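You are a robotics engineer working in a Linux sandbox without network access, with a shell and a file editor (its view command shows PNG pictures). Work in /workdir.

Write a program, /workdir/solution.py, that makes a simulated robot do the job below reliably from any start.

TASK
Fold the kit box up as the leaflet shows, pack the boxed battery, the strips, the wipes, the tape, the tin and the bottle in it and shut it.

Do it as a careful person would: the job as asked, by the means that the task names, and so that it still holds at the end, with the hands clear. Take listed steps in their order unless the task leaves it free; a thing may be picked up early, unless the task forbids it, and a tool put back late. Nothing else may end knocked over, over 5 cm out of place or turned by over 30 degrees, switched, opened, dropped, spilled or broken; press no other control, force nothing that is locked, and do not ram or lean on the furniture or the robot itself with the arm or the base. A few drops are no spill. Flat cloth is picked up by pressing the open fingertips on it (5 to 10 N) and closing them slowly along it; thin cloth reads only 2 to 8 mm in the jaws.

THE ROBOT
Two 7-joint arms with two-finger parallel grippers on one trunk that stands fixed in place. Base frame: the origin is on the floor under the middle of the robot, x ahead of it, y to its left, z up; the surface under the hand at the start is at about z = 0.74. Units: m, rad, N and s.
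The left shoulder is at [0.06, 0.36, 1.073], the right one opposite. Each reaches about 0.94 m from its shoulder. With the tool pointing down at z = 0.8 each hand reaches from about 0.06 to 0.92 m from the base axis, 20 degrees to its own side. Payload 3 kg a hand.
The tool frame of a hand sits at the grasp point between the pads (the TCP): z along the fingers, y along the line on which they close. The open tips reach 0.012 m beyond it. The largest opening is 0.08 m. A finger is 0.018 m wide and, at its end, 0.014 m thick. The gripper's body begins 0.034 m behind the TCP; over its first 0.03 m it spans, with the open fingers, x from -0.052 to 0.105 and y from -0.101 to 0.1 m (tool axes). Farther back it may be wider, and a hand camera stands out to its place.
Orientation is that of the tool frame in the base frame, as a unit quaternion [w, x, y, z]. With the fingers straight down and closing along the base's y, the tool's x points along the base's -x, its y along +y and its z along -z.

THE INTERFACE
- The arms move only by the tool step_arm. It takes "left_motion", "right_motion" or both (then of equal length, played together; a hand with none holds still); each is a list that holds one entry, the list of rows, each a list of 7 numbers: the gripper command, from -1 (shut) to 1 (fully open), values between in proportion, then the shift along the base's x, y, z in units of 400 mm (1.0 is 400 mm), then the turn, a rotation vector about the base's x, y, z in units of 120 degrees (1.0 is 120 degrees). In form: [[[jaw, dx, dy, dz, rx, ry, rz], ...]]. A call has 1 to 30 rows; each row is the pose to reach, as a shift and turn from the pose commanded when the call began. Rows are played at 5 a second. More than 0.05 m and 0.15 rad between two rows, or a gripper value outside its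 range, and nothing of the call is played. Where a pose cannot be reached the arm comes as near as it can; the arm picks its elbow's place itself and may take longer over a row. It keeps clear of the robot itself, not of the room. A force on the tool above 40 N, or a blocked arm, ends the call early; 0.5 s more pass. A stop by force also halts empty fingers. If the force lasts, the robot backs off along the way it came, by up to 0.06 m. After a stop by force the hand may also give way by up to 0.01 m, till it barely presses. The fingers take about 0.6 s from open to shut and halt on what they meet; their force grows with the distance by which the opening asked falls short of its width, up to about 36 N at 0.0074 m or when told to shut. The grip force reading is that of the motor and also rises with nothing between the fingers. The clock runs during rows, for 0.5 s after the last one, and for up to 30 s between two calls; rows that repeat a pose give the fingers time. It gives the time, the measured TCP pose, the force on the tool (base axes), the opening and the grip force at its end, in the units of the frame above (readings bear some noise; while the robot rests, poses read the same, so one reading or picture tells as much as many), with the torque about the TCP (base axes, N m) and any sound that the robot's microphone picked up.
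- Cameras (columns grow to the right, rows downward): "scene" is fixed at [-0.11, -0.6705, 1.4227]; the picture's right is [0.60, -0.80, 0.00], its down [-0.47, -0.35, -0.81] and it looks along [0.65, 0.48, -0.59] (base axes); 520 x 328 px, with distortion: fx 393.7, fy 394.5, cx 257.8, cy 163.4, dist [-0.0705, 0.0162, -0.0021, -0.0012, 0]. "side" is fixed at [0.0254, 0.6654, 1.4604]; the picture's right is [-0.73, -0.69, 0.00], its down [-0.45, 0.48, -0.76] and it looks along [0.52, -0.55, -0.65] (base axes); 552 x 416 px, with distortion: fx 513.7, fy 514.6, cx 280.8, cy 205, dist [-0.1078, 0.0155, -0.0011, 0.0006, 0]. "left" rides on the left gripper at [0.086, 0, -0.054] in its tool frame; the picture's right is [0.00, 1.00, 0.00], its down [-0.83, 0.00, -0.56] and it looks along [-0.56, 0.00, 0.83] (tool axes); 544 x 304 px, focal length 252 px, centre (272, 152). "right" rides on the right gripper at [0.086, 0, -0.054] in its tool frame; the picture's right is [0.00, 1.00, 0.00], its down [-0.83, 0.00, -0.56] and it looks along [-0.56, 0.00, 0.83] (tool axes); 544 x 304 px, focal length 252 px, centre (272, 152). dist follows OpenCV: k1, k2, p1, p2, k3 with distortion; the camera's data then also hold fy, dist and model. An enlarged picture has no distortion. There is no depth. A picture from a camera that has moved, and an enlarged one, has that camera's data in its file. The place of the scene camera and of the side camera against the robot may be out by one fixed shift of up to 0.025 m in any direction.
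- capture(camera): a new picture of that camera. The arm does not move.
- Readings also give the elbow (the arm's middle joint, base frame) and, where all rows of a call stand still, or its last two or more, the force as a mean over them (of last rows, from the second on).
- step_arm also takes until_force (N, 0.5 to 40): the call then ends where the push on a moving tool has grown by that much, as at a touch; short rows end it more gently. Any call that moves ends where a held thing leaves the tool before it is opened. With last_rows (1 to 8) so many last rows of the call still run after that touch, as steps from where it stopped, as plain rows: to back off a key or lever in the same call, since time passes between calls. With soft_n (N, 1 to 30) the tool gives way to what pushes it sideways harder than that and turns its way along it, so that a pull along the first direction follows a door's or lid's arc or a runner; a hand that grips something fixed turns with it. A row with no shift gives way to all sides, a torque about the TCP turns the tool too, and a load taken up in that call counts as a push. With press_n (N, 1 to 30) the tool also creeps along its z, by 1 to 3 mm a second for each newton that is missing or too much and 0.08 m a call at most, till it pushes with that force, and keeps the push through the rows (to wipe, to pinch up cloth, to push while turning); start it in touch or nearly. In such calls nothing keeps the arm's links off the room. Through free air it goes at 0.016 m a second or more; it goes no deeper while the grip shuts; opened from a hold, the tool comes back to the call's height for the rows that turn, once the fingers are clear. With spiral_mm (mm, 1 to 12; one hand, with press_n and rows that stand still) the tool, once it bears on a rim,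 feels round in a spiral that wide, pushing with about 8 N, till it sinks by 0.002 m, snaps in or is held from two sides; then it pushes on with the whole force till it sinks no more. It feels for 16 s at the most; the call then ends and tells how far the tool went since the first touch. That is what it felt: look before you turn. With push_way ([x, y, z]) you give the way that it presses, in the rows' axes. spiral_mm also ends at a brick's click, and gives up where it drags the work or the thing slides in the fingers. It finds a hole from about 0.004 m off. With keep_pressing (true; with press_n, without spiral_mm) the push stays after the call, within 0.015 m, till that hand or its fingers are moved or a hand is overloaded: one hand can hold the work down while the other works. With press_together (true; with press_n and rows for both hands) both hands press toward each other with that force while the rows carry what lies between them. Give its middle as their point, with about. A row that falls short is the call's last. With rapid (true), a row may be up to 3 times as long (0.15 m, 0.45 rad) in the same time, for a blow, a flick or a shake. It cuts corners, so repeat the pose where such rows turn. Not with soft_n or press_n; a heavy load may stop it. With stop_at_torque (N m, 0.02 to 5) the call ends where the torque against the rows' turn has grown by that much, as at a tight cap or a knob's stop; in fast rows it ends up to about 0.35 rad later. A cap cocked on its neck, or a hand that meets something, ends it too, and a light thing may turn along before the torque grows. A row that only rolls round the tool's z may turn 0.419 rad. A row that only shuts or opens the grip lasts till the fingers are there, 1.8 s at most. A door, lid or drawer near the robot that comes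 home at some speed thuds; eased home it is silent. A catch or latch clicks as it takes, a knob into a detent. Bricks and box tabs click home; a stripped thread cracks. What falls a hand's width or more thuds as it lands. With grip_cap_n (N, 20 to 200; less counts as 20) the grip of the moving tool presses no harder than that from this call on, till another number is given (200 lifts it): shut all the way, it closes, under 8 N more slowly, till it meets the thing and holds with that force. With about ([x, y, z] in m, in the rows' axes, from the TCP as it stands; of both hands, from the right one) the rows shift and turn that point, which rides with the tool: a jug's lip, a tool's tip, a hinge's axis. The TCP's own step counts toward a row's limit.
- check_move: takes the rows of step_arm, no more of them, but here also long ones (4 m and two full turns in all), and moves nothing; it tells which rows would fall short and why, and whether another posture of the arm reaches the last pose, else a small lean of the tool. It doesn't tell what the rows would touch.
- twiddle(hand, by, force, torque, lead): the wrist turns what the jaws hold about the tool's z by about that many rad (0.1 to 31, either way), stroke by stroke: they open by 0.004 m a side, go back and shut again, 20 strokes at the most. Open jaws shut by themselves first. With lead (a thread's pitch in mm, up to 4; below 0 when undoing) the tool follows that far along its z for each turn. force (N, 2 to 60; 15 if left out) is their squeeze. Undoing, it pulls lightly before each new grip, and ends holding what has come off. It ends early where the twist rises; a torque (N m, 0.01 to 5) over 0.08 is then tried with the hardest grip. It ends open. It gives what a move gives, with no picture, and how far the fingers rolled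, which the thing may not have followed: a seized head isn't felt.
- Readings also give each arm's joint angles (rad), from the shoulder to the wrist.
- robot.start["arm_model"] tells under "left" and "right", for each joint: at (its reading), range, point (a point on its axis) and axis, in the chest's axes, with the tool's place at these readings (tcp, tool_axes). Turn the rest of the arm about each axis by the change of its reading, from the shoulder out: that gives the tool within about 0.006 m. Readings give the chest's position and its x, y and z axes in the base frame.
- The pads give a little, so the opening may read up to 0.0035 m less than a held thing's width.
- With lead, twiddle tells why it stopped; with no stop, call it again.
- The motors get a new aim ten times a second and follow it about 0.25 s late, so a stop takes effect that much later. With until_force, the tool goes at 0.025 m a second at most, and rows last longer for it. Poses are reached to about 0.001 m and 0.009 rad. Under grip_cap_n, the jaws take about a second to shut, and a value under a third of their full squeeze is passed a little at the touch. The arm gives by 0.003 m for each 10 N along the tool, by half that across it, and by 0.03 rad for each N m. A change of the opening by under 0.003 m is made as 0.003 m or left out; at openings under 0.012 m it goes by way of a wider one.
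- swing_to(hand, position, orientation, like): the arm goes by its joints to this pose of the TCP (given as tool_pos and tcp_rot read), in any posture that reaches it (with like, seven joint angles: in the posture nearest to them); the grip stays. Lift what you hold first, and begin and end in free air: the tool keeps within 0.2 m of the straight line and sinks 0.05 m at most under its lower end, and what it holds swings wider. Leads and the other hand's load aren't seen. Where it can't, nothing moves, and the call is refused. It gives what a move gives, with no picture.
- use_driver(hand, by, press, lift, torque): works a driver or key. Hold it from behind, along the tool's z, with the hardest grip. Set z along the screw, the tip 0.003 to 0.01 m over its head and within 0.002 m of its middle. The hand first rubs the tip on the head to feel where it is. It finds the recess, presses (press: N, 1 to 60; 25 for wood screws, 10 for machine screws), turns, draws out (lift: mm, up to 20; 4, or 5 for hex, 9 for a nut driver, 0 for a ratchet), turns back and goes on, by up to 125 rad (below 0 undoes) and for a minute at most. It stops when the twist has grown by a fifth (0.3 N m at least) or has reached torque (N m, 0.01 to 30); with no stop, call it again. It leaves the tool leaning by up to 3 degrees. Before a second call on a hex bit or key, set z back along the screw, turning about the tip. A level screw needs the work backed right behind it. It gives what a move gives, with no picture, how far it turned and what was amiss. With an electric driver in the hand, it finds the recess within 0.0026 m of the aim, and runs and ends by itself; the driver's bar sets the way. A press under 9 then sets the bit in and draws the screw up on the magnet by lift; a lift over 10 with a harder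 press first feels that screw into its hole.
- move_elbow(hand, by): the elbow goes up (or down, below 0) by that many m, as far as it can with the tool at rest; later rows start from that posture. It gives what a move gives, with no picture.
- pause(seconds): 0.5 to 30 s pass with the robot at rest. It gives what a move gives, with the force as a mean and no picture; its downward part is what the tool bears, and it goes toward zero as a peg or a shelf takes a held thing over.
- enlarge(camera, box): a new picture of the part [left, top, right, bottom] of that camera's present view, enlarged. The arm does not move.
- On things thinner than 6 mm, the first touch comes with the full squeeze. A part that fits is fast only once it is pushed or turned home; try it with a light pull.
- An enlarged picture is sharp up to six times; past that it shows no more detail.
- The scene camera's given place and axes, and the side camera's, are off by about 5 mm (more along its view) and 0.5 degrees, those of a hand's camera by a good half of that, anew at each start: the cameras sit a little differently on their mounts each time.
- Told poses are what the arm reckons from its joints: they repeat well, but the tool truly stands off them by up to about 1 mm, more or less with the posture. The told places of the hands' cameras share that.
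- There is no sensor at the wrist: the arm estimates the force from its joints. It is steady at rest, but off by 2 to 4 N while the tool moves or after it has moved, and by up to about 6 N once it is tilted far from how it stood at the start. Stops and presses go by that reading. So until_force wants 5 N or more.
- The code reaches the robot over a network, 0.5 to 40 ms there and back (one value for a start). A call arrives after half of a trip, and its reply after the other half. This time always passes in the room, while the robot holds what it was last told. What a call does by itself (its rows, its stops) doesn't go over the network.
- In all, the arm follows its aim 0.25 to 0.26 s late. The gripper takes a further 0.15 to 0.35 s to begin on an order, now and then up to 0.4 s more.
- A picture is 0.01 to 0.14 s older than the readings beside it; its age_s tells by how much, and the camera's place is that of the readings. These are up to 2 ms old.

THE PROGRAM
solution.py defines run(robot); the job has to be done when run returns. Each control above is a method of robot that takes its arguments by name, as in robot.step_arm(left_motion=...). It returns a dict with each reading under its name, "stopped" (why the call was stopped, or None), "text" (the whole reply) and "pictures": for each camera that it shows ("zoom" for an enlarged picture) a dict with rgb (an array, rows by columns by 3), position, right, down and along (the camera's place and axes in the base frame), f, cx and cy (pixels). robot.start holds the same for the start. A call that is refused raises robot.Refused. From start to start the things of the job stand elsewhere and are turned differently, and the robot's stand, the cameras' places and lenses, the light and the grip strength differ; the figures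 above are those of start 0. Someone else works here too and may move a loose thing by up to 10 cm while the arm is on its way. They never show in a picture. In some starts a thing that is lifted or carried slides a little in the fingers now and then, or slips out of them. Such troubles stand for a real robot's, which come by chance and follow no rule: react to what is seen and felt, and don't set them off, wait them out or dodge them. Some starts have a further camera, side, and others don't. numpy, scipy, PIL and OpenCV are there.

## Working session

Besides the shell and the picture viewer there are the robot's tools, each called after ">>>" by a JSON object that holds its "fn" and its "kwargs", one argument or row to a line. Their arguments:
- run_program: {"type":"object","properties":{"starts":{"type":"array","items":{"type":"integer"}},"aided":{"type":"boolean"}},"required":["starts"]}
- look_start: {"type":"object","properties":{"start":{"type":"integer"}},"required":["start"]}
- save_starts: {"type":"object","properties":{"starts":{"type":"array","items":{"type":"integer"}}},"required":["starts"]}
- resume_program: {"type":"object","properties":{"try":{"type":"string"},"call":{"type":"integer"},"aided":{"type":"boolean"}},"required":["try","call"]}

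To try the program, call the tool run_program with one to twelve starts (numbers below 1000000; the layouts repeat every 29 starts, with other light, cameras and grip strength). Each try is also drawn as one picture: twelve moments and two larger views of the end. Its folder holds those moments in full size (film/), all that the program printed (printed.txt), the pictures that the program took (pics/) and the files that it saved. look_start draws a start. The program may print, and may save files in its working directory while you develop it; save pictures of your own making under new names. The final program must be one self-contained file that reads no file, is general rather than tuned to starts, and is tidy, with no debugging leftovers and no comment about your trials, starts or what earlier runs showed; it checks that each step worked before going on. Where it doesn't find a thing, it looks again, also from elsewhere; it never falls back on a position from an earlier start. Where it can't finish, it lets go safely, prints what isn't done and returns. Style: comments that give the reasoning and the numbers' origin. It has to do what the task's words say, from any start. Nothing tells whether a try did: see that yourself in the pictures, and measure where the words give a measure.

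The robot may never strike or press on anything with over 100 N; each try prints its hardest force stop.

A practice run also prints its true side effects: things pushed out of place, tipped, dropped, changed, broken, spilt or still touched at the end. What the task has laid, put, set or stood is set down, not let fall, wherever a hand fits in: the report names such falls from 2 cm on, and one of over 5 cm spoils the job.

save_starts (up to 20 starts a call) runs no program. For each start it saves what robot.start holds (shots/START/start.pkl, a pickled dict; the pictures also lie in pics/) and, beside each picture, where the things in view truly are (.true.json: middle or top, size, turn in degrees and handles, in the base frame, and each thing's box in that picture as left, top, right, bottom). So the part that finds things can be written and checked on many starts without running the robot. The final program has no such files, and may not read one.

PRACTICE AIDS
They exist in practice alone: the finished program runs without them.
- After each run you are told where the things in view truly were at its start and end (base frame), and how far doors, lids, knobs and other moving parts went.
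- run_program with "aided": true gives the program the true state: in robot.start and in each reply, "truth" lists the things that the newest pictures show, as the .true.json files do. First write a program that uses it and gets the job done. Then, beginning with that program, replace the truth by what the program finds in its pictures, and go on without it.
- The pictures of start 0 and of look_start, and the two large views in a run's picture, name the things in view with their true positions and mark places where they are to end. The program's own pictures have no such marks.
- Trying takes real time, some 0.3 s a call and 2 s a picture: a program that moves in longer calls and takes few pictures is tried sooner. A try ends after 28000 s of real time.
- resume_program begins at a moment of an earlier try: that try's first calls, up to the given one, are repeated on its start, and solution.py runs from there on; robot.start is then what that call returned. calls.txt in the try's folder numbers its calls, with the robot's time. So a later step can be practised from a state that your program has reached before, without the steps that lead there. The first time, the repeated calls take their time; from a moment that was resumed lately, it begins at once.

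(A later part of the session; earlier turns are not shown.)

```bash
cd /workdir && ls dev && wc -l dev/core.py dev/vision.py dev/things.py dev/plan.py dev/job.py && cat dev/lg.sh
```

```text
allmock.sh
chunks.py
cm.py
core.py
core_v1.py
data.py
dbg.py
j1.py
job.py
job_v1.py
job_v2a.py
job_v2b.py
l.sh
last.sh
layouts.py
lg.sh
lib0.py
mk.sh
mock.py
mont.py
ortho.py
overview.py
p.py
packopt.py
packopt2.py
piv.py
plan.py
t1.py
t10.py
t2.py
t3.py
t4.py
t5.py
t6.py
t7.py
t8.py
t9.py
things.py
vision.py
x.py
x1.py
x2.py
x3.py
x4.py
x5.py
x6.py
x7.py
xc.py
xc2.py
xw.py
  247 dev/core.py
  250 dev/vision.py
  159 dev/things.py
  122 dev/plan.py
  916 dev/job.py
 1694 total
#!/bin/bash
# lg.sh RUN START [from-pattern]
f=$(ls -d /workdir/runs/$1_start$2*|head -1)/log.txt
grep -v '^ *[~^]*$' $f | grep -v '^  File\|^    \|^Traceback' | { if [ -n "$3" ]; then sed -n "/$3/,\$p"; else cat; fi; } | grep -v '^survey\|^ *[0-9-].*])' | cut -c1-190
grep -A1 '^  File' $f | tail -5 | grep '^  File' | sed 's/.*line //' | tr '\n' ' '; echo
```

```bash
cd /workdir && cat dev/core.py
```

```text
import collections
import contextlib
import itertools
import re

import cv2
import numpy as np
from scipy.spatial.transform import Rotation

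DEG = np.pi / 180
UP = np.array([0.0, 0.0, 1.0])
TIP = np.array([0.0, 0.0, 12.0])
WRIST = 207.0
TABLE = 740.0
CARD = 3.0
HANDS = ('left', 'right')
SHOULDERS = {'left': np.array([60.0, 360.0]), 'right': np.array([60.0, -360.0])}


class Upset(Exception):
    """Something is not as expected: the hands let go, look again and repeat the step."""


# ---------------------------------------------------------------- geometry

def sin(a):
    return np.sin(a * DEG)


def cos(a):
    return np.cos(a * DEG)


def wrap(a, period=360):
    return (a + period / 2) % period - period / 2


def heading(a):
    return np.array([cos(a), sin(a), 0.0])


def bearing(way):
    return np.arctan2(way[1], way[0]) / DEG


def turn(axis, degrees):
    return cv2.Rodrigues(np.array(axis, float) * degrees * DEG)[0]


def attitude(camera, lean=0.0, toward=0.0):
    """Fingers down, the camera side facing `camera`; the hand's top then leans `toward` (headings, degrees)."""
    x = heading(camera)
    return turn(heading(toward + 90), lean) @ np.column_stack([x, np.cross(-UP, x), -UP])


def block(xs, ys, zs):
    return np.array(list(itertools.product(xs, ys, zs)), float)


class Frame:
    """The box's own axes: u toward the robot, v toward the lid, w up from the table."""

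    def __init__(self, x, y, yaw, mirror=False):
        self.origin, self.yaw, self.mirror = np.array([x, y, TABLE]), yaw, mirror
        self.axes = turn(UP, yaw) @ np.diag([-1.0 if mirror else 1.0, 1, 1])
        self.flip = np.diag([1, -1.0 if mirror else 1.0, 1])

    def point(self, p):
        return self.origin + np.array(p, float) @ self.axes.T

    def local(self, p):
        return (np.array(p, float) - self.origin) @ self.axes

    def way(self, d):
        return [float(a) for a in self.axes @ np.array(d, float)]

    def pose(self, p, R, part=TIP):
        """The TCP pose that puts the tool's point `part` at p."""
        return self.point(np.array(p, float) - R @ np.array(part, float)), self.axes @ R @ self.flip

    def unpose(self, pose, part=TIP):
        R = self.axes.T @ pose[1] @ self.flip
        return self.local(pose[0]) + R @ np.array(part, float), R


# ---------------------------------------------------------------- the hands

def hand_blocks(opening):
    """The hand as blocks (x range, y range, lowest z) in tool axes: fingers, their roots, body, plug box, camera, wrist."""
    gap = opening / 2
    fingers = [(-9, 9, *sorted((s * gap, s * (gap + thick))), z) for s in (1, -1) for thick, z in ((14, 12), (27, -14))]
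    return np.array(fingers + [(-31, 31, -101, 101, -34), (-54, -30, -16, 16, -47), (30, 105, -16, 16, -50), (-55, 55, -55, 55, -115)])


def hand_corners(p, R):
    """Points on the lower edges of the hand whose fingertips are at p."""
    corners = [block((x0, x1), np.linspace(y0, y1, 2 + int((y1 - y0) / 60)), (z,)) for x0, x1, y0, y1, z in hand_blocks(0)]
    return (np.vstack(corners) - TIP) @ R.T + p


def gap_to(points, pose, blocks):
    """How far the points stay from the blocks, which go on upward because the hand comes from above."""
    q = ((points - pose[0]) @ pose[1])[:, None]
    x0, x1, y0, y1, z = blocks.T
    return np.maximum.reduce([x0 - q[..., 0], q[..., 0] - x1, y0 - q[..., 1], q[..., 1] - y1, q[..., 2] - z]).min(initial=500)


def tool_pose(reading, hand):
    w, x, y, z = reading[hand + '_tcp_rot']
    return np.array(reading[hand + '_tool_pos']) * 1000, Rotation.from_quat([x, y, z, w]).as_matrix()


def wrist_roll(hand, pose):
    """The last joint's angle for this pose, counted from the middle of its range, which goes 164 degrees either way."""
    return wrap(bearing(pose[1][:, 0]) - bearing(pose[0][:2] - SHOULDERS[hand]) - (135 if hand == 'left' else 225))


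def stretch(hand, pose):
    """How far the wrist is from the shoulder's axis, and how near it may come before the elbow is folded right up."""
    wrist = pose[0] - WRIST * pose[1][:, 2]
    # Folded up, the arm keeps joint 6 200 mm from the shoulder, and the hand's axis lies 88 mm beyond that joint.
    return np.linalg.norm(wrist[:2] - SHOULDERS[hand]), 88 + np.sqrt(max(204 ** 2 - (wrist[2] - 1073) ** 2, 135 ** 2))


def eased(hand, p, R):
    """The pose, leaning away from the shoulder about the fingertips if it is too near for the arm."""
    reach, least = stretch(hand, (p, R))
    lean = turn(heading(bearing(p[:2] - SHOULDERS[hand]) + 90), np.clip(least - reach, 0, 110) / (WRIST + TIP[2]) / DEG)
    return p + R @ TIP - lean @ R @ TIP, lean @ R


def robot_parts(reading):
    """Convex bodies around the fingers, hands and wrists, to be left out of the pictures."""
    parts = []
    for hand in HANDS:
        (p, R), gap = tool_pose(reading, hand), reading[hand + '_opening'] * 500
        own = [np.vstack([block((-9, 9), (s * gap, s * (gap + 14)), (low,)), block((-9, 9), (s * gap, s * (gap + thick)), (high,))])
               for s in (1, -1) for low, high, thick in ((12, -9, 14), (-6, -36, 27))]
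        own += [block((-54, 31), (-102, 102), (-36, -115)), block((-50, 50), (-50, 50), (-115, -260))]
        parts += [corners @ R.T + p for corners in own]
    return parts


class Arms:
    """Plays poses (base frame; position, rotation and perhaps an opening) and keeps track of what was commanded."""

    def __init__(self, robot):
        self.robot, self.last = robot, robot.start
        self.aim = {hand: self.pose(hand) for hand in HANDS}
        self.jaw = {hand: self.opening(hand) for hand in HANDS}
        self.unsure, self.clicks = set(), 0

    def pose(self, hand):
        return tool_pose(self.last, hand)

    def opening(self, hand):
        return self.last[hand + '_opening'] * 1000

    def force(self, hand):
        return np.array(self.last[hand + '_wrist_force'], float)

    def route(self, hand, poses, opening=None, step=40.0, twist=8.0):
        """Rows through the poses, at most `step` mm and `twist` degrees apart."""
        (p0, R0), rows, jaw = self.aim[hand], [], self.jaw[hand] if opening is None else opening
        for p, R, *more in poses:
            jaw = more[0] if more else jaw
            # A roll may have to go the long way round, to stay within the last joint's range.
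            roll = wrap(bearing(R[:, 0]) - bearing(R0[:, 0]))
            if abs(roll) > 30:
                roll += 360 * round((wrist_roll(hand, (p, R)) - wrist_roll(hand, (p0, R0)) - roll) / 360)
            tilt = Rotation.from_matrix(turn(UP, -roll) @ R @ R0.T).as_rotvec() / DEG
            n = int(max(1, np.ceil(np.linalg.norm(p - p0) / step), np.ceil(np.hypot(roll, np.linalg.norm(tilt)) / twist)))
            for n in (n, 2 * n, 4 * n):
                way = [eased(hand, p0 + (p - p0) * k, turn(UP, roll * k) @ turn(tilt, k) @ R0) for k in np.arange(n + 1) / n]
                if all(np.trace(a[1].T @ b[1]) > 1 + 2 * cos(8.4) for a, b in zip(way, way[1:])):
                    break
            rows += [(*pose, jaw) for pose in way[1:]]
            p0, R0 = p, R
        return rows

    def play(self, routes, may_stop=False, carrying=False, **options):
        """Plays each hand's rows. A stop is an upset, unless it may stop: then the answer tells whether it got through."""
        n, done, slips = max(map(len, routes.values())), 0, 0
        routes = {hand: rows + rows[-1:] * (n - len(rows)) for hand, rows in routes.items()}
        while done < n:
            end, motions = min(n, done + 30), {}
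            for hand, rows in routes.items():
                p0, R0 = self.aim[hand]
                motions[hand] = np.array([[np.clip(jaw / 40 - 1, -1, 1), *(p - p0) / 400,
                                           *Rotation.from_matrix(R @ R0.T).as_rotvec() / (120 * DEG)] for p, R, jaw in rows[done:end]])
                end = min([end, *done + np.flatnonzero(abs(motions[hand][:, 1:]).max(1) > 0.99)])
            self.last = self.robot.step_arm(**{hand + '_motion': [rows[:end - done].tolist()] for hand, rows in motions.items()}, **options)
            self.clicks += sum(line.count('click') for line in self.last['text'].splitlines() if line.startswith('heard'))
            why = self.last['stopped'] or ('out of reach' if 'out of reach' in self.last['text'] else None)
            for hand, rows in routes.items():
                p, R, self.jaw[hand] = rows[end - 1]
                if 'press_n' in options:
                    # The press has crept along its way; the aim lies 1 mm beyond the tool for each 4 N.
                    way = np.array(options['push_way'])
                    p = p + way * (way @ (self.pose(hand)[0] - p) - 0.25 * way @ self.force(hand))
                self.aim[hand] = self.pose(hand) if why else (p, R)
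                if why or 'press_n' in options:
                    self.unsure.add(hand)
            if why and 'left the tool' in why and not carrying and slips < 6:
                # A finger that slides off a panel it pushes reads like a lost load: go on from that row.
                row = re.search(r'row (\d+)', why)
                end, slips = done + (int(row.group(1)) - 1 if row else 0), slips + 1
            elif why and (why == 'out of reach' or not may_stop):
                raise Upset(why)
            elif why:
                return False
            done = end
        return True

    def move(self, hand, *poses, opening=None, step=40.0, twist=8.0, free=False, **options):
        through = self.play({hand: self.route(hand, poses or [self.aim[hand]], opening, step, twist)}, **options)
        if free and through:
            self.resync(hand)
        return through

    def press(self, hand, poses, force, way, **options):
        return self.move(hand, *poses, press_n=force, push_way=way, **options)

    def go(self, poses, **options):
        """Moves through free air with one hand or both, and stands still long enough for a sharp picture."""
        self.play({hand: self.route(hand, way + way[-1:] * 2) for hand, way in poses.items()}, **options)
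        for hand in poses:
            self.resync(hand)

    def resync(self, hand):
        """In free air the tool stands where it is commanded, which a press or a stop has left unknown."""
        if hand in self.unsure or np.linalg.norm(self.pose(hand)[0] - self.aim[hand][0]) > 1.5:
            self.aim[hand] = self.pose(hand)
            self.unsure.discard(hand)

    def unwind(self, hand):
        """Near the trunk the shoulder's first and third joints wind up against each other, which costs reach later."""
        joints = self.last[hand + '_joint angles']
        if abs(joints[2]) > 1.3:
            with contextlib.suppress(self.robot.Refused):
                self.last = self.robot.swing_to(hand=hand, position=self.last[hand + '_tool_pos'], orientation=self.last[hand + '_tcp_rot'],
                                                like=[0.6, -0.3, 0, joints[3], 0, 1.0, 0.6])
                log('   unwound', hand, np.round(joints, 1), np.round(self.last[hand + '_joint angles'], 1))  # DEV
                self.aim[hand] = self.pose(hand)

    def pause(self, seconds):
        self.last = self.robot.pause(seconds=seconds)
```

```bash
cd /workdir && sed -n 1,460p dev/job.py
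```

```text
# ---------------------------------------------------------------- the job

# Fingertips, attitude and opening of each hand for the first looks. The cameras face three ways, which shows their
# errors on the mounts, and the fingers hide other parts of the table when open than when shut.
SURVEY = (((380, 260, 1140), (180, 12, 0), (380, -300, 1140), (180, 12, 0), 80),
          ((380, 260, 1140), (180, 12, 0), (380, -300, 1140), (180, 12, 0), 0),
          ((520, 170, 1080), (90, 0, 0), (520, -230, 1080), (270, 0, 0), 0),
          ((720, 300, 1090), (20, 15, 200), (720, -350, 1090), (340, 15, 160), 80))
SECOND_LOOK = (((620, 380, 1090), (180, 10, 0), (620, -430, 1090), (180, 10, 0), 80),
               ((480, 420, 1060), (90, 20, 270), (480, -480, 1060), (270, 20, 90), 80),
               ((780, 330, 1090), (90, 10, 270), (780, -380, 1090), (270, 10, 90), 80))
# Where each item goes (u, v, heading of its length): one layer, with 6 mm around it and the fingers as it is set
# down in this order, and clear of where the wings and the flap come in.
SLOTS = {'battery': (-40, -26, 0), 'strips': (-5, 40, 90), 'wipes': (50, 5, 0),
         'tape': (53, -47, 90), 'tin': (54, 54, 90), 'bottle': (-60, 40, 90)}
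# The fingertips take an item 7 mm above its foot, which puts the pads on the middle of its sides.
GRIP_HEIGHT = 7.0
Grasp = collections.namedtuple('Grasp', 'cost hand R width opening plain')


def on_chain(front, top, inner, r):
    """The point on the inner wall's outside that lies r from its crease, with the three creases at these angles."""
    def along(a):
        return np.array([0, -cos(a), sin(a)])
    slope = front + top + inner
    return [0, -89, 1.5] + 50 * along(front) + 7 * along(front + top) + r * along(slope) + 1.5 * along(slope - 90)


class Job:
    """F is the hand at the box's front wall, B the one at its lid. Places are in the box's axes unless said otherwise."""

    def __init__(self, robot):
        self.robot, self.arms = robot, Arms(robot)
        self.mounts = {hand: np.zeros(6) for hand in HANDS}
        self.folds, self.items, self.held, self.done = {}, {}, {}, []
        self.attempt = self.misses = 0

    # ------------------------------------------------------------ looking

    def view(self, hand):
        picture = self.robot.capture(camera=hand)['pictures'][hand]
        keep(self, picture, hand)  # DEV
        return View(picture, hand, self.mounts[hand], robot_parts(self.arms.last))

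    def look_round(self, stations):
        views = []
        for left, left_attitude, right, right_attitude, opening in stations:
            ways = {}
            for hand, p, angles in (('left', left, left_attitude), ('right', right, right_attitude)):
                q, Q = self.arms.aim[hand]
                # Each new attempt looks from a little elsewhere.
                p = p + heading(100 * self.attempt) * 35 * (self.attempt > 0)
                ways[hand] = [(np.r_[q[:2], max(q[2], 1060)], Q), (p, attitude(*angles), opening)]
            self.arms.go(ways)
            views += [self.view(hand) for hand in HANDS]
        return views

    def survey(self):
        """Finds the blank, and by its known outline the cameras' errors; then the table's edge, the leaflet and the items."""
        views = self.look_round(SURVEY)
        fit = fit_box(views[:4], search_box(views[:4], Frame(500, 0, 0), {}, range(0, 360, 6)), {}, {})
        mounts = {hand: np.zeros(6) for hand in HANDS}
        fit = fit_box(views, fit.place, {}, {}, mounts, (8, 4, 3, 3))
        log('survey', fit.share, mounts)  # DEV
        if fit.share < 0.85:
            raise Upset('the blank is not seen at one place in all the pictures')
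        mirror = abs(wrap(fit.place.yaw)) < 90
        self.mounts, self.box = mounts, Frame(*fit.place.origin[:2], fit.place.yaw, mirror)
        self.F, self.B = HANDS[::-1] if mirror else HANDS
        self.edge, self.leaflet = find_table_edge(views, self.box), find_leaflet(views, self.box)
        if self.leaflet is None:
            raise Upset('the leaflet is not seen')
        self.find_items(views, ITEMS)
        if len(self.items) < len(ITEMS):
            views += self.look_round(SECOND_LOOK)
            self.find_items(views, ITEMS)
        self.clutter = find_clutter(views, self.box, self.leaflet, self.edge, self.items)
        # Between the outermost things that lie on it, there is surely table.
        ys = [spot.middle[1] for spot in self.items.values()] + list(self.box.point([(0, -190, 0), (0, 300, 0)])[:, 1])
        self.span = min(ys) - 10, max(ys) + 10
        log('edge', np.round(self.edge, 2), 'leaflet', self.leaflet.middle.round(), 'clutter', len(self.clutter) // 3, {n: s.middle[:2].round().tolist() for n, s in self.items.items()})  # DEV
        # A close look tells a camera's shift on its mount from its turn.
        self.arms.go({hand: [(np.array([480.0, y, 1060]), attitude(180))] for hand, y in zip(HANDS, (250, -250))})
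        self.hover({self.F: ((40, -110), attitude(0), 0), self.B: ((40, 230), attitude(0), 0)})
        views, mounts = views[:8] + [self.view(hand) for hand in HANDS], dict(mounts)
        fit = fit_box(views, self.box, {}, {}, mounts, (6, 4, 3))
        log('survey', fit.share, mounts)  # DEV
        if fit.share > 0.93:
            self.mounts, self.box = mounts, fit.place

    def find_items(self, views, names, radius=np.inf):
        """Notes where the pictures show these items on the table; answers with those that they don't show."""
        missing = []
        for name in names:
            def possible(p):
                near = name not in self.items or np.linalg.norm(p - self.items[name].middle) < radius
                return near and p[0] > self.edge[0] + self.edge[1] * p[1] - 10 and self.leaflet.gap(p) > 10
            spot = agree(views, name, TABLE, possible)
            if spot:
                in_tray = (abs(self.box.local(spot.middle)[:2]) < (106, 89)).all()
                self.items[name] = spot._replace(middle=spot.middle + UP * CARD * in_tray)
            else:
                missing.append(name)
        return missing

    def loose(self):
        return {name: spot for name, spot in self.items.items() if name not in self.done}

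    def stand_back(self, apart=0):
        """Both hands go up to where their cameras, between them, see all of the box."""
        ways = {}
        for hand, v in ((self.F, -110 - apart), (self.B, 230 + apart)):
            p, R = self.tip(hand)
            ways[hand] = [self.box.pose([p[0], p[1], max(p[2], self.top() + 40)], R), self.box.pose([100, v, 260], attitude(0, 12, 180)) + (0,)]
        self.arms.go(ways)
        for hand in HANDS:
            self.arms.unwind(hand)

    def inspect(self, *guesses):
        """Measures the box's place and folds. Each guess names folds that may have changed, and what they may be now."""
        self.stand_back()
        views, unsure = [self.view(hand) for hand in HANDS], {name for guess in guesses for name in guess}
        slack = {**dict.fromkeys(self.folds, 1.5), **dict.fromkeys(unsure, 30)}
        for far in (False, True):
            fits, place = [], self.box
            for guess in guesses or ({},):
                folds = {**self.folds, **guess}
                for span in (40, 10) if far else ():
                    place = search_box(views, place, folds, place.yaw + np.linspace(-span, span, 17))
                fits.append(fit_box(views, place, folds, slack))
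            fit = max(fits, key=lambda f: f.share)
            seen(self, 'inspect', fit, views)  # DEV
            if fit.share > 0.8 and fit.unsure < 1.5:
                self.box = fit.place
                self.folds.update({name: fit.folds[name] for name in unsure})
                self.find_items(views, self.loose(), 130)
                return views
        raise Upset('the box is not seen as it should be')

    def check(self, *hands):
        """A look from where the hands are now, to be sure that the box still lies there, and to the millimetre."""
        views = [self.view(hand) for hand in hands or HANDS]
        fit = fit_box(views, self.box, self.folds, {name: 1 for name in self.folds}, reaches=(12, 6, 4, 3), off=3)
        seen(self, 'check', fit, views)  # DEV
        if fit.share < 0.55:
            raise Upset('the box has moved')
        self.box = fit.place
        return views

    # ------------------------------------------------------------ simple moves

    def tip(self, hand, part=TIP):
        return self.box.unpose(self.arms.aim[hand], part)

    def top(self):
        """The height of the box's highest point, with the walls' 53 mm as the least."""
        return max(53, box_points(self.box, self.folds)[:, 2].max() - TABLE)

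    def lift(self, hand, height=90):
        p, R = self.tip(hand)
        self.arms.move(hand, self.box.pose([p[0], p[1], max(p[2], height)], R), free=True)

    def hover(self, goals, height=None):
        """Brings each hand over its goal (place, attitude, opening), by way of a height that clears the box."""
        ways, height = {}, height or self.top() + 37
        for hand, (p, R, opening) in goals.items():
            q, Q = self.tip(hand)
            ways[hand] = [self.box.pose([q[0], q[1], max(q[2], height)], Q), self.box.pose([p[0], p[1], height], R) + (opening,)]
        self.arms.go(ways)

    def descend(self, hand, p, R, part=TIP):
        """At 90 mm/s, so that meeting something unforeseen ends in a moderate force."""
        self.arms.move(hand, self.box.pose(p, R, part), step=18, free=True)

    def touch(self, hand, p, R, part=TIP, deeper=3.0):
        """Feels down for the card at p and answers with its height. The force reading may jump as a move begins."""
        for _ in range(3):
            through = self.arms.move(hand, self.box.pose(p - UP * deeper, R, part), step=1.5, until_force=7, may_stop=True)
            height = self.box.unpose(self.arms.pose(hand), part)[0][2]
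            if through or height < p[2] + 1.5:
                break
        if abs(height - p[2]) > 3:
            raise Upset('the card is not felt where it should be')
        self.arms.aim[hand] = self.box.pose([p[0], p[1], height], R, part)
        return height

    def bear(self, hand, force):
        self.arms.press(hand, [self.arms.aim[hand]] * 3, force, [0, 0, -1], keep_pressing=True, may_stop=True)
        self.hold_force = force

    def hold(self, hand, u, v, R, force=25):
        """Pins the card to the table with the shut fingers, and goes on pressing."""
        self.hover({hand: ((u, v), R, 0)})
        p = np.array([u, v, CARD + (block((-9, 9), (-13, 13), (0,)) @ R[2]).max()])
        self.descend(hand, p + UP * 5, R)
        self.touch(hand, p, R)
        self.bear(hand, force)

    def hold_for(self, holder, u, v, R, force, hand, p, Q, opening=0):
        """One hand pins the box while the other waits over its work at p; both look before and after."""
        self.hover({holder: ((u, v), R, 0), hand: (p, Q, opening)})
        self.check()
        self.hold(holder, u, v, R, force)
        self.check(hand)

    # ------------------------------------------------------------ folding

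    def meet_edge(self, hand, holder, edge, out, R, part, push):
        """Sets the side of the shut fingers against a flat panel's edge, hard enough to lift it by friction."""
        arms, at, o = self.arms, self.box.pose, heading(out)
        # The arm's height is unsure by 1 mm and the card is 3 mm thick, so its top is felt first, where table bears it.
        overhang = self.on_table(edge) < -15
        gauge = edge - o * (-12 if overhang else 9 + np.clip(4 - self.on_table(edge), 0, 20))
        # The hand goes across low down, where its wrist passes under the other arm.
        p, Q = self.tip(hand, part)
        arms.go({hand: [at([p[0], p[1], 30], Q, part), at(gauge + UP * 30, R, part)]})
        self.descend(hand, gauge + UP * 7, R, part)
        top = 0 if overhang else self.touch(hand, gauge + UP * CARD, R, part)
        arms.move(hand, at(gauge + UP * (top + 3), R, part), at(edge + o * 5 + UP * (top + 3), R, part), step=8)
        arms.move(hand, *[at(edge + o * 5 + UP * (top - d), R, part) for d in (0, 1, 1.6, 2.2)], may_stop=True)
        show(self, f'down {top:.1f}', hand)  # DEV
        if arms.force(holder)[2] < 0.5 * self.hold_force:
            self.bear(holder, self.hold_force)
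        arms.move(hand, at(edge - o * 0.5 + UP * (top - 2.2), R, part), step=2, may_stop=True)
        # The press overshoots by a share of what is missing, so it is built up in steps.
        for force in np.linspace(8, push, 2 + (push > 15)):
            arms.press(hand, [arms.aim[hand]] * 4, force, self.box.way(-o))
        show(self, 'preload', hand, holder)  # DEV
        return top - 2.2

    def on_table(self, p):
        x, y, _ = self.box.point(p)
        return x - self.edge[0] - self.edge[1] * y

    def fold_panel(self, name, hand, holder, crease, aside, length, camera, angle, lean=0):
        """Lifts a flat panel by its edge and pushes it over to `angle`; held there for 6 s, it stays at 0.6 of that.

        The hard pushes go through `crease`, in line with the holder, or they would spin the box. The last part is
        done `aside` from there, where the two hands can pass each other.
        """
        arms, at, out = self.arms, self.box.pose, PANELS[name][2]
        crease, o, R, way = np.r_[crease, 0.0], heading(out), attitude(camera), self.box.way(-heading(out))
        part, now = TIP + np.array([9, 13, 0]) * np.round(R.T @ -o), self.folds.get(name, 0)

        def rise(p, a, start):
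            return at(p + UP * length * (sin(a) - sin(start)) - o * length * (cos(start) - cos(a)), R, part)

        if now < 9:
            # The crease takes up to 6.5 N at the edge, and friction gives half of the push. That carries the edge to
            # 32 degrees, from where it springs back to 12 mm above the table: enough for the finger's side.
            push = 22 if name == 'flap' else 16 if name == 'near wing' else 20
            low = self.meet_edge(hand, holder, crease + o * length, out, R, part, push)
            p = self.tip(hand, part)[0]
            arms.press(hand, [rise(p, a, 0) for a in [*np.arange(1, 10, 1.25), *range(10, 33, 2)] + [32] * 6], push, way)
            show(self, 'lifted', hand)  # DEV
            q = self.box.unpose(arms.pose(hand), part)[0]
            give = (q - crease) @ o - np.sqrt(max(length ** 2 - (q[2] - low) ** 2, 0))
            if abs(give) > 14:
                raise Upset(f'the {name} did not come up')
            crease, now = crease + o * (give + 1), 12
            clear = crease + o * (length + 7) + UP * (q[2] + 8)
            arms.move(hand, at(q + o * 3 + UP * 8, R, part), at(clear, R, part), at(clear + aside, R, part), step=20, free=True)
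        else:
            self.hover({hand: (crease + aside + o * (length * cos(min(now, 85)) + 22), R, 0)}, 60)
        crease = crease + aside
        p = crease + o * (length * cos(min(now, 85)) + 3.5) + UP * max(2.5, length * sin(now) - 12)
        arms.move(hand, at(p + o * 3, R, part), at(p, R, part), step=15, may_stop=True)
        if now < 50:
            arms.press(hand, [rise(p, a, now) for a in [now] * 5 + [*np.arange(now + 2, 61, 3)]], 10, way)
        show(self, '58', hand)  # DEV
        # Up to the vertical the edge rests on the finger's side; beyond it the finger's corner bears 12 mm from the edge.
        r = length - 12
        arc = [at(crease + o * (length * cos(a) + 1.5) + UP * (length * sin(a) - 11.5), R, part) for a in (68, 76, 84) if a > now - 4]
        over = [at(crease + o * (r * cos(a) + 1.5 * sin(a)) + UP * (1.5 + r * sin(a) - 1.5 * cos(a)),
                   attitude(camera, lean * min(1, (a - 92) / 40), out), part) for a in np.linspace(92, angle, int((angle - 92) / 8) + 1)]
        arms.move(hand, *arc, *over)
        show(self, 'folded', hand)  # DEV
        arms.pause(6)
        arms.move(hand, *over[-2::-2], at(crease + o * 20 + UP * r, R, part), free=True)
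        self.folds[name] = 0.58 * angle

    def measure(self, name):
        """A panel that stands upright shows little of its outline and may read too high: it never rests beyond the forecast."""
        forecast = self.folds.get(name, 0)
        self.inspect(*[{name: a} for a in (forecast, 45, 15, 0)])
        if forecast > 70:
            self.folds[name] = min(self.folds[name], forecast)

    def expect(self, name, least):
        self.measure(name)
        if self.folds[name] < least:
            raise Upset(f'the {name} stands at {self.folds[name]:.0f} degrees')

    def fold_side(self, name):
        """A side has to rest upright: if it leans out, its ears stand too high for the inner wall to pass over them."""
        s = 1 if 'near' in name else -1
        # The near side is folded by the hand that it points to, so that the arms don't cross.
        t = -1 if s > 0 and (self.box.axes[1, 0] > 0) ^ (self.F == 'left') ^ (self.misses % 2 == 1) else 1
        hand, holder = (self.F, self.B)[::t]
        if self.folds.get(name, 0) < 72:
            R = attitude(0, 25, 155 * t) if s > 0 else attitude(0, 19, 90)
            self.hold_for(holder, -40 * s, 47 * t, R, 27, hand, (s * 166, -70 * t), attitude(0))
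            self.fold_panel(name, hand, holder, (s * 106.5, 34 * t), np.array([0, -104 * t, 0]), 50, 0, 155, 15)
            self.expect(name, 72)

    def fold_ear(self, name):
        """Pinches an ear and turns it about its crease: a finger's push would bend the side instead."""
        su, sv = 1 if 'near' in name else -1, 1 if 'back' in name else -1
        arms, (hand, holder) = self.arms, (self.B, self.F)[::sv]
        tilt, start = turn([0, 1, 0], su * 3), self.folds.get(name, 0)

        def grip(a, height=31):
            spin = tilt @ turn(UP, su * sv * a)
            return [su * 106.5, sv * 85.7, 1.5] + spin @ [0, sv * 38, height], spin @ R

        def sweep(angles):
            arms.move(hand, *[self.box.pose(*grip(a)) for a in angles])

        # Of the two ways to face the ear, the wrist has room for the whole turn in one.
        R = attitude(-90 * su * sv)
        if abs(wrist_roll(hand, self.box.pose(*grip(77)))) > 90:
            R = attitude(90 * su * sv)
        if arms.force(holder)[2] > 12 and self.tip(holder)[0][2] < 12:
            self.hover({hand: (*grip(start), 40)}, 75)
            self.check(hand)
        else:
            self.hold_for(holder, 0, -170 if sv > 0 else 215, attitude(0, 10, -90 * sv), 25, hand, *grip(start), 40)
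        self.descend(hand, *grip(start))
        arms.move(hand, opening=0, grip_cap_n=20)
        show(self, 'pinched', hand)  # DEV
        if not 1.2 < arms.opening(hand) < 6:
            raise Upset(f'the {name} is not between the fingers')
        try:
            sweep(np.arange(start + 7, 154, 7.5).tolist() + [154])
        finally:
            spin = tilt.T @ self.box.unpose(arms.pose(hand))[1] @ R.T
            self.folds[name] = max(start, 0.58 * ((su * sv * bearing(spin[:, 0]) + 20) % 360 - 20))
        arms.pause(6)
        pinched = arms.opening(hand) > 1.2
        sweep(np.linspace(154, 90, 9)[1:])
        arms.move(hand, opening=30)
        arms.move(hand, self.box.pose(*grip(90, 80)), free=True)
        show(self, 'ear released', hand)  # DEV
        if not pinched:
            self.folds[name] = start
            raise Upset(f'the {name} slipped from the fingers')

    def raise_front(self):
        """Front wall, wall top and inner wall lie as one chain. Lifted by its end and held, it stays 25 mm up."""
        arms, hand, R, part = self.arms, self.F, attitude(0), TIP - [0, 13, 0]
        self.hold_for(self.B, 0, 20, attitude(0, 10, 90), 25, hand, (0, -200), R)
        at = self.box.pose
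        self.meet_edge(hand, self.B, np.array([0, -194.3, 0]), -90, R, part, 12)
        # A steady push would buckle the 105 mm chain. Bowed by 3 mm, it keeps up 10 N by its own spring.
        p = self.tip(hand, part)[0]
        arms.move(hand, *[at(p + [0, 105 - np.sqrt(105 ** 2 - h * h) + 3 * min(1, h / 40) ** 1.2, h], R, part)
                          for h in [1, 2, 3, 4, 6, 8, *range(10, 74, 3)]])
        show(self, 'lifted', hand)  # DEV
        arms.pause(3)
        p = self.tip(hand, part)[0]
        arms.move(hand, at(p + [0, -4, 8], R, part), at([0, -235, p[2] + 8], R, part), step=20, free=True)

    def roll_front(self):
        """Pushes the front wall up, then the wall top and the inner wall over the ears and down into the tray."""
        arms, hand, rest = self.arms, self.F, self.chain()
        start = sum(rest)

        def pushing(slope, inward=0):
            """The leading finger on the inner wall's outside, when that has turned by `slope` in all."""
            # The crease with the longest lever gives first: the front wall until the ears stop it, then the wall top.
            load = np.clip((slope - start) / 26, 0, 1)
            top, inner = rest[1] + 11 * load, rest[2] + np.interp(slope, (110, 150), (8, 14)) * load
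            # The front wall bends the ears in. Sliding toward the crease, the finger's friction eases that, and beyond
            # 150 degrees it draws the wall back, so that the ears spring out from under the inner wall.
            front = min(slope - top - inner, np.interp(slope, (150, 172), (92, 86)))
            top = min(slope - front - inner, max(79, top))
            p = on_chain(front, top, slope - front - top, np.interp(slope, (92, 150), (42, 34)) if slope > 90 else 48.3)
            if slope <= 90:
                p += [0, inward * np.interp(slope, (start + 15, max(start + 16, 80)), (1, 0)), -np.interp(slope, (30, 70, 90), (14, 12, 6.3))]
                p[2] = max(p[2], 2.5)
            # The hand leans in, so that the finger keeps its lever when the inner wall comes down on the ears.
            lean, opening = np.interp(slope, (135, 173, 208, 222), (0, 25, 42, 45)), np.interp(slope, (98, 125), (0, 50))
            return self.box.pose(p, attitude(0, lean, 90), TIP - [0, opening / 2 + 13, 0]) + (opening,)

        def straddling(inner, outer, w, lean=0):
            return self.box.pose([0, inner, w], attitude(0, lean, 90), TIP - [0, (inner - outer) / 2, 0]) + (inner - outer,)

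        p, R = self.box.unpose(pushing(start)[:2])
        p += 12 * np.array([0, -sin(max(start, 90)), -cos(max(start, 90))])
        self.hold_for(self.B, 0, 260, attitude(0, 12, 90), 15, hand, p, R, pushing(start)[2])
        self.descend(hand, p, R)
        inward = 0
        if start < 60:
            # Friction has to carry the end until the push turns the wall by itself.
            arms.move(hand, pushing(start, -2), step=4)
            arms.press(hand, [arms.aim[hand]] * 5, 7, self.box.way([0, 1, 0]))
            inward = np.clip((arms.aim[hand][0] - pushing(start)[0]) @ self.box.axes[:, 1], -6, 8)
            show(self, f'engaged {inward:.1f}', hand)  # DEV
        slopes = [*np.arange(start, 90, 4), *np.arange(max(start, 94), 222, 4), 222]
        for k in (70, 90, 110, 130, 150):  # DEV
            if [1 for slope in slopes if k - (70 if k == 70 else 20) < slope <= k]:  # DEV
                arms.move(hand, *[pushing(slope, inward) for slope in slopes if k - (70 if k == 70 else 20) < slope <= k], step=8, twist=3)  # DEV
                show(self, f'roll {k}', hand)  # DEV
        #F arms.move(hand, *[pushing(slope, inward) for slope in slopes if slope <= 150], step=8, twist=3)
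        # From here on the push goes down into the table, and the leaning hand needs the holder's room.
        p, R = self.tip(self.B)
        arms.move(self.B, self.box.pose(p + UP * 30, R), self.box.pose(p + [0, 90, 90], R), free=True)
        for k in (168, 186, 204, 222):  # DEV
            arms.move(hand, *[pushing(slope, inward) for slope in slopes if k - 18 < slope <= k], step=8, twist=3)  # DEV
            show(self, f'roll {k}', hand)  # DEV
        #F arms.move(hand, *[pushing(slope) for slope in slopes if slope > 150], step=8, twist=3)
        # The hand rights itself, one finger inside the inner wall and one outside the front wall.
        arms.move(hand, *[straddling(*state) for state in ((-64, -114, 37, 28), (-61, -106, 33, 12), (-60, -94, 29), (-60, -92, 22),
                                                           (-58, -92, 12), (-66, -92, 12))], step=2.5, twist=2.5)
        show(self, 'rolled', hand)  # DEV

    def latch_front(self):
        """With both walls pinched, the palm presses the wall top down and rocks; eased, the two tabs click into their slots."""
        arms, at, hand, R, down = self.arms, self.box.pose, self.F, attitude(0), [0, 0, -1]
        for rock in (2, 2.5, 3, 3):
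            # The tabs drag on the floor for the last 20 degrees. Each time the inner finger rises, its friction eases them.
            for _ in range(3):
                arms.move(hand, *[at([0, -85.7, 12], attitude(0, 4 * a, 90)) for a in (1, 1, -1, -1) * 2 + (0, 0)],
                          opening=8.3, step=4, grip_cap_n=200, may_stop=True)
                show(self, 'squeezing', hand)  # DEV
                if arms.opening(hand) < 12:
                    break
            arms.move(hand, at([0, -85.7, -1], R), step=1.5, may_stop=True)
            show(self, 'down', hand)  # DEV
            arms.press(hand, [at([0, -85.7, -1], attitude(0, rock * a, 90)) for a in (1, 1, -1, -1) * 3 + (0, 0)], 30, down, may_stop=True)
            show(self, 'rocked', hand)  # DEV
            arms.press(hand, [arms.aim[hand]] * 8, 30, down, opening=12, may_stop=True)
            show(self, 'eased', hand)  # DEV
            arms.move(hand, at([0, -85.7, 12], R), step=4, may_stop=True)
            if arms.clicks >= 2:
                break
        arms.move(hand, opening=70)
        self.lift(hand)

    def chain(self):
        return [self.folds.get(name, 0) for name in ('front', 'top', 'inner')]

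    def fold_front(self):
        """Only tabs that are in their slots keep the front wall upright."""
        if on_chain(*self.chain(), 48.3)[2] < 8:
            self.raise_front()
            self.inspect(*GUESSES['front'][-2:], dict(front=0, top=0, inner=0))
            if on_chain(*self.chain(), 48.3)[2] < 8:
                raise Upset('the front wall did not come up')
        if self.chain()[0] < 84:
            self.arms.clicks = 0
            self.roll_front()
        else:
            self.hover({self.F: ((0, -81), attitude(0), 45)})
            self.descend(self.F, [0, -81, 12], attitude(0))
        self.latch_front()
        # The wall top bears on the ears, which draws the sides upright.
        self.folds.update({name: 89 for name in self.folds if 'side' in name and self.arms.clicks})
```

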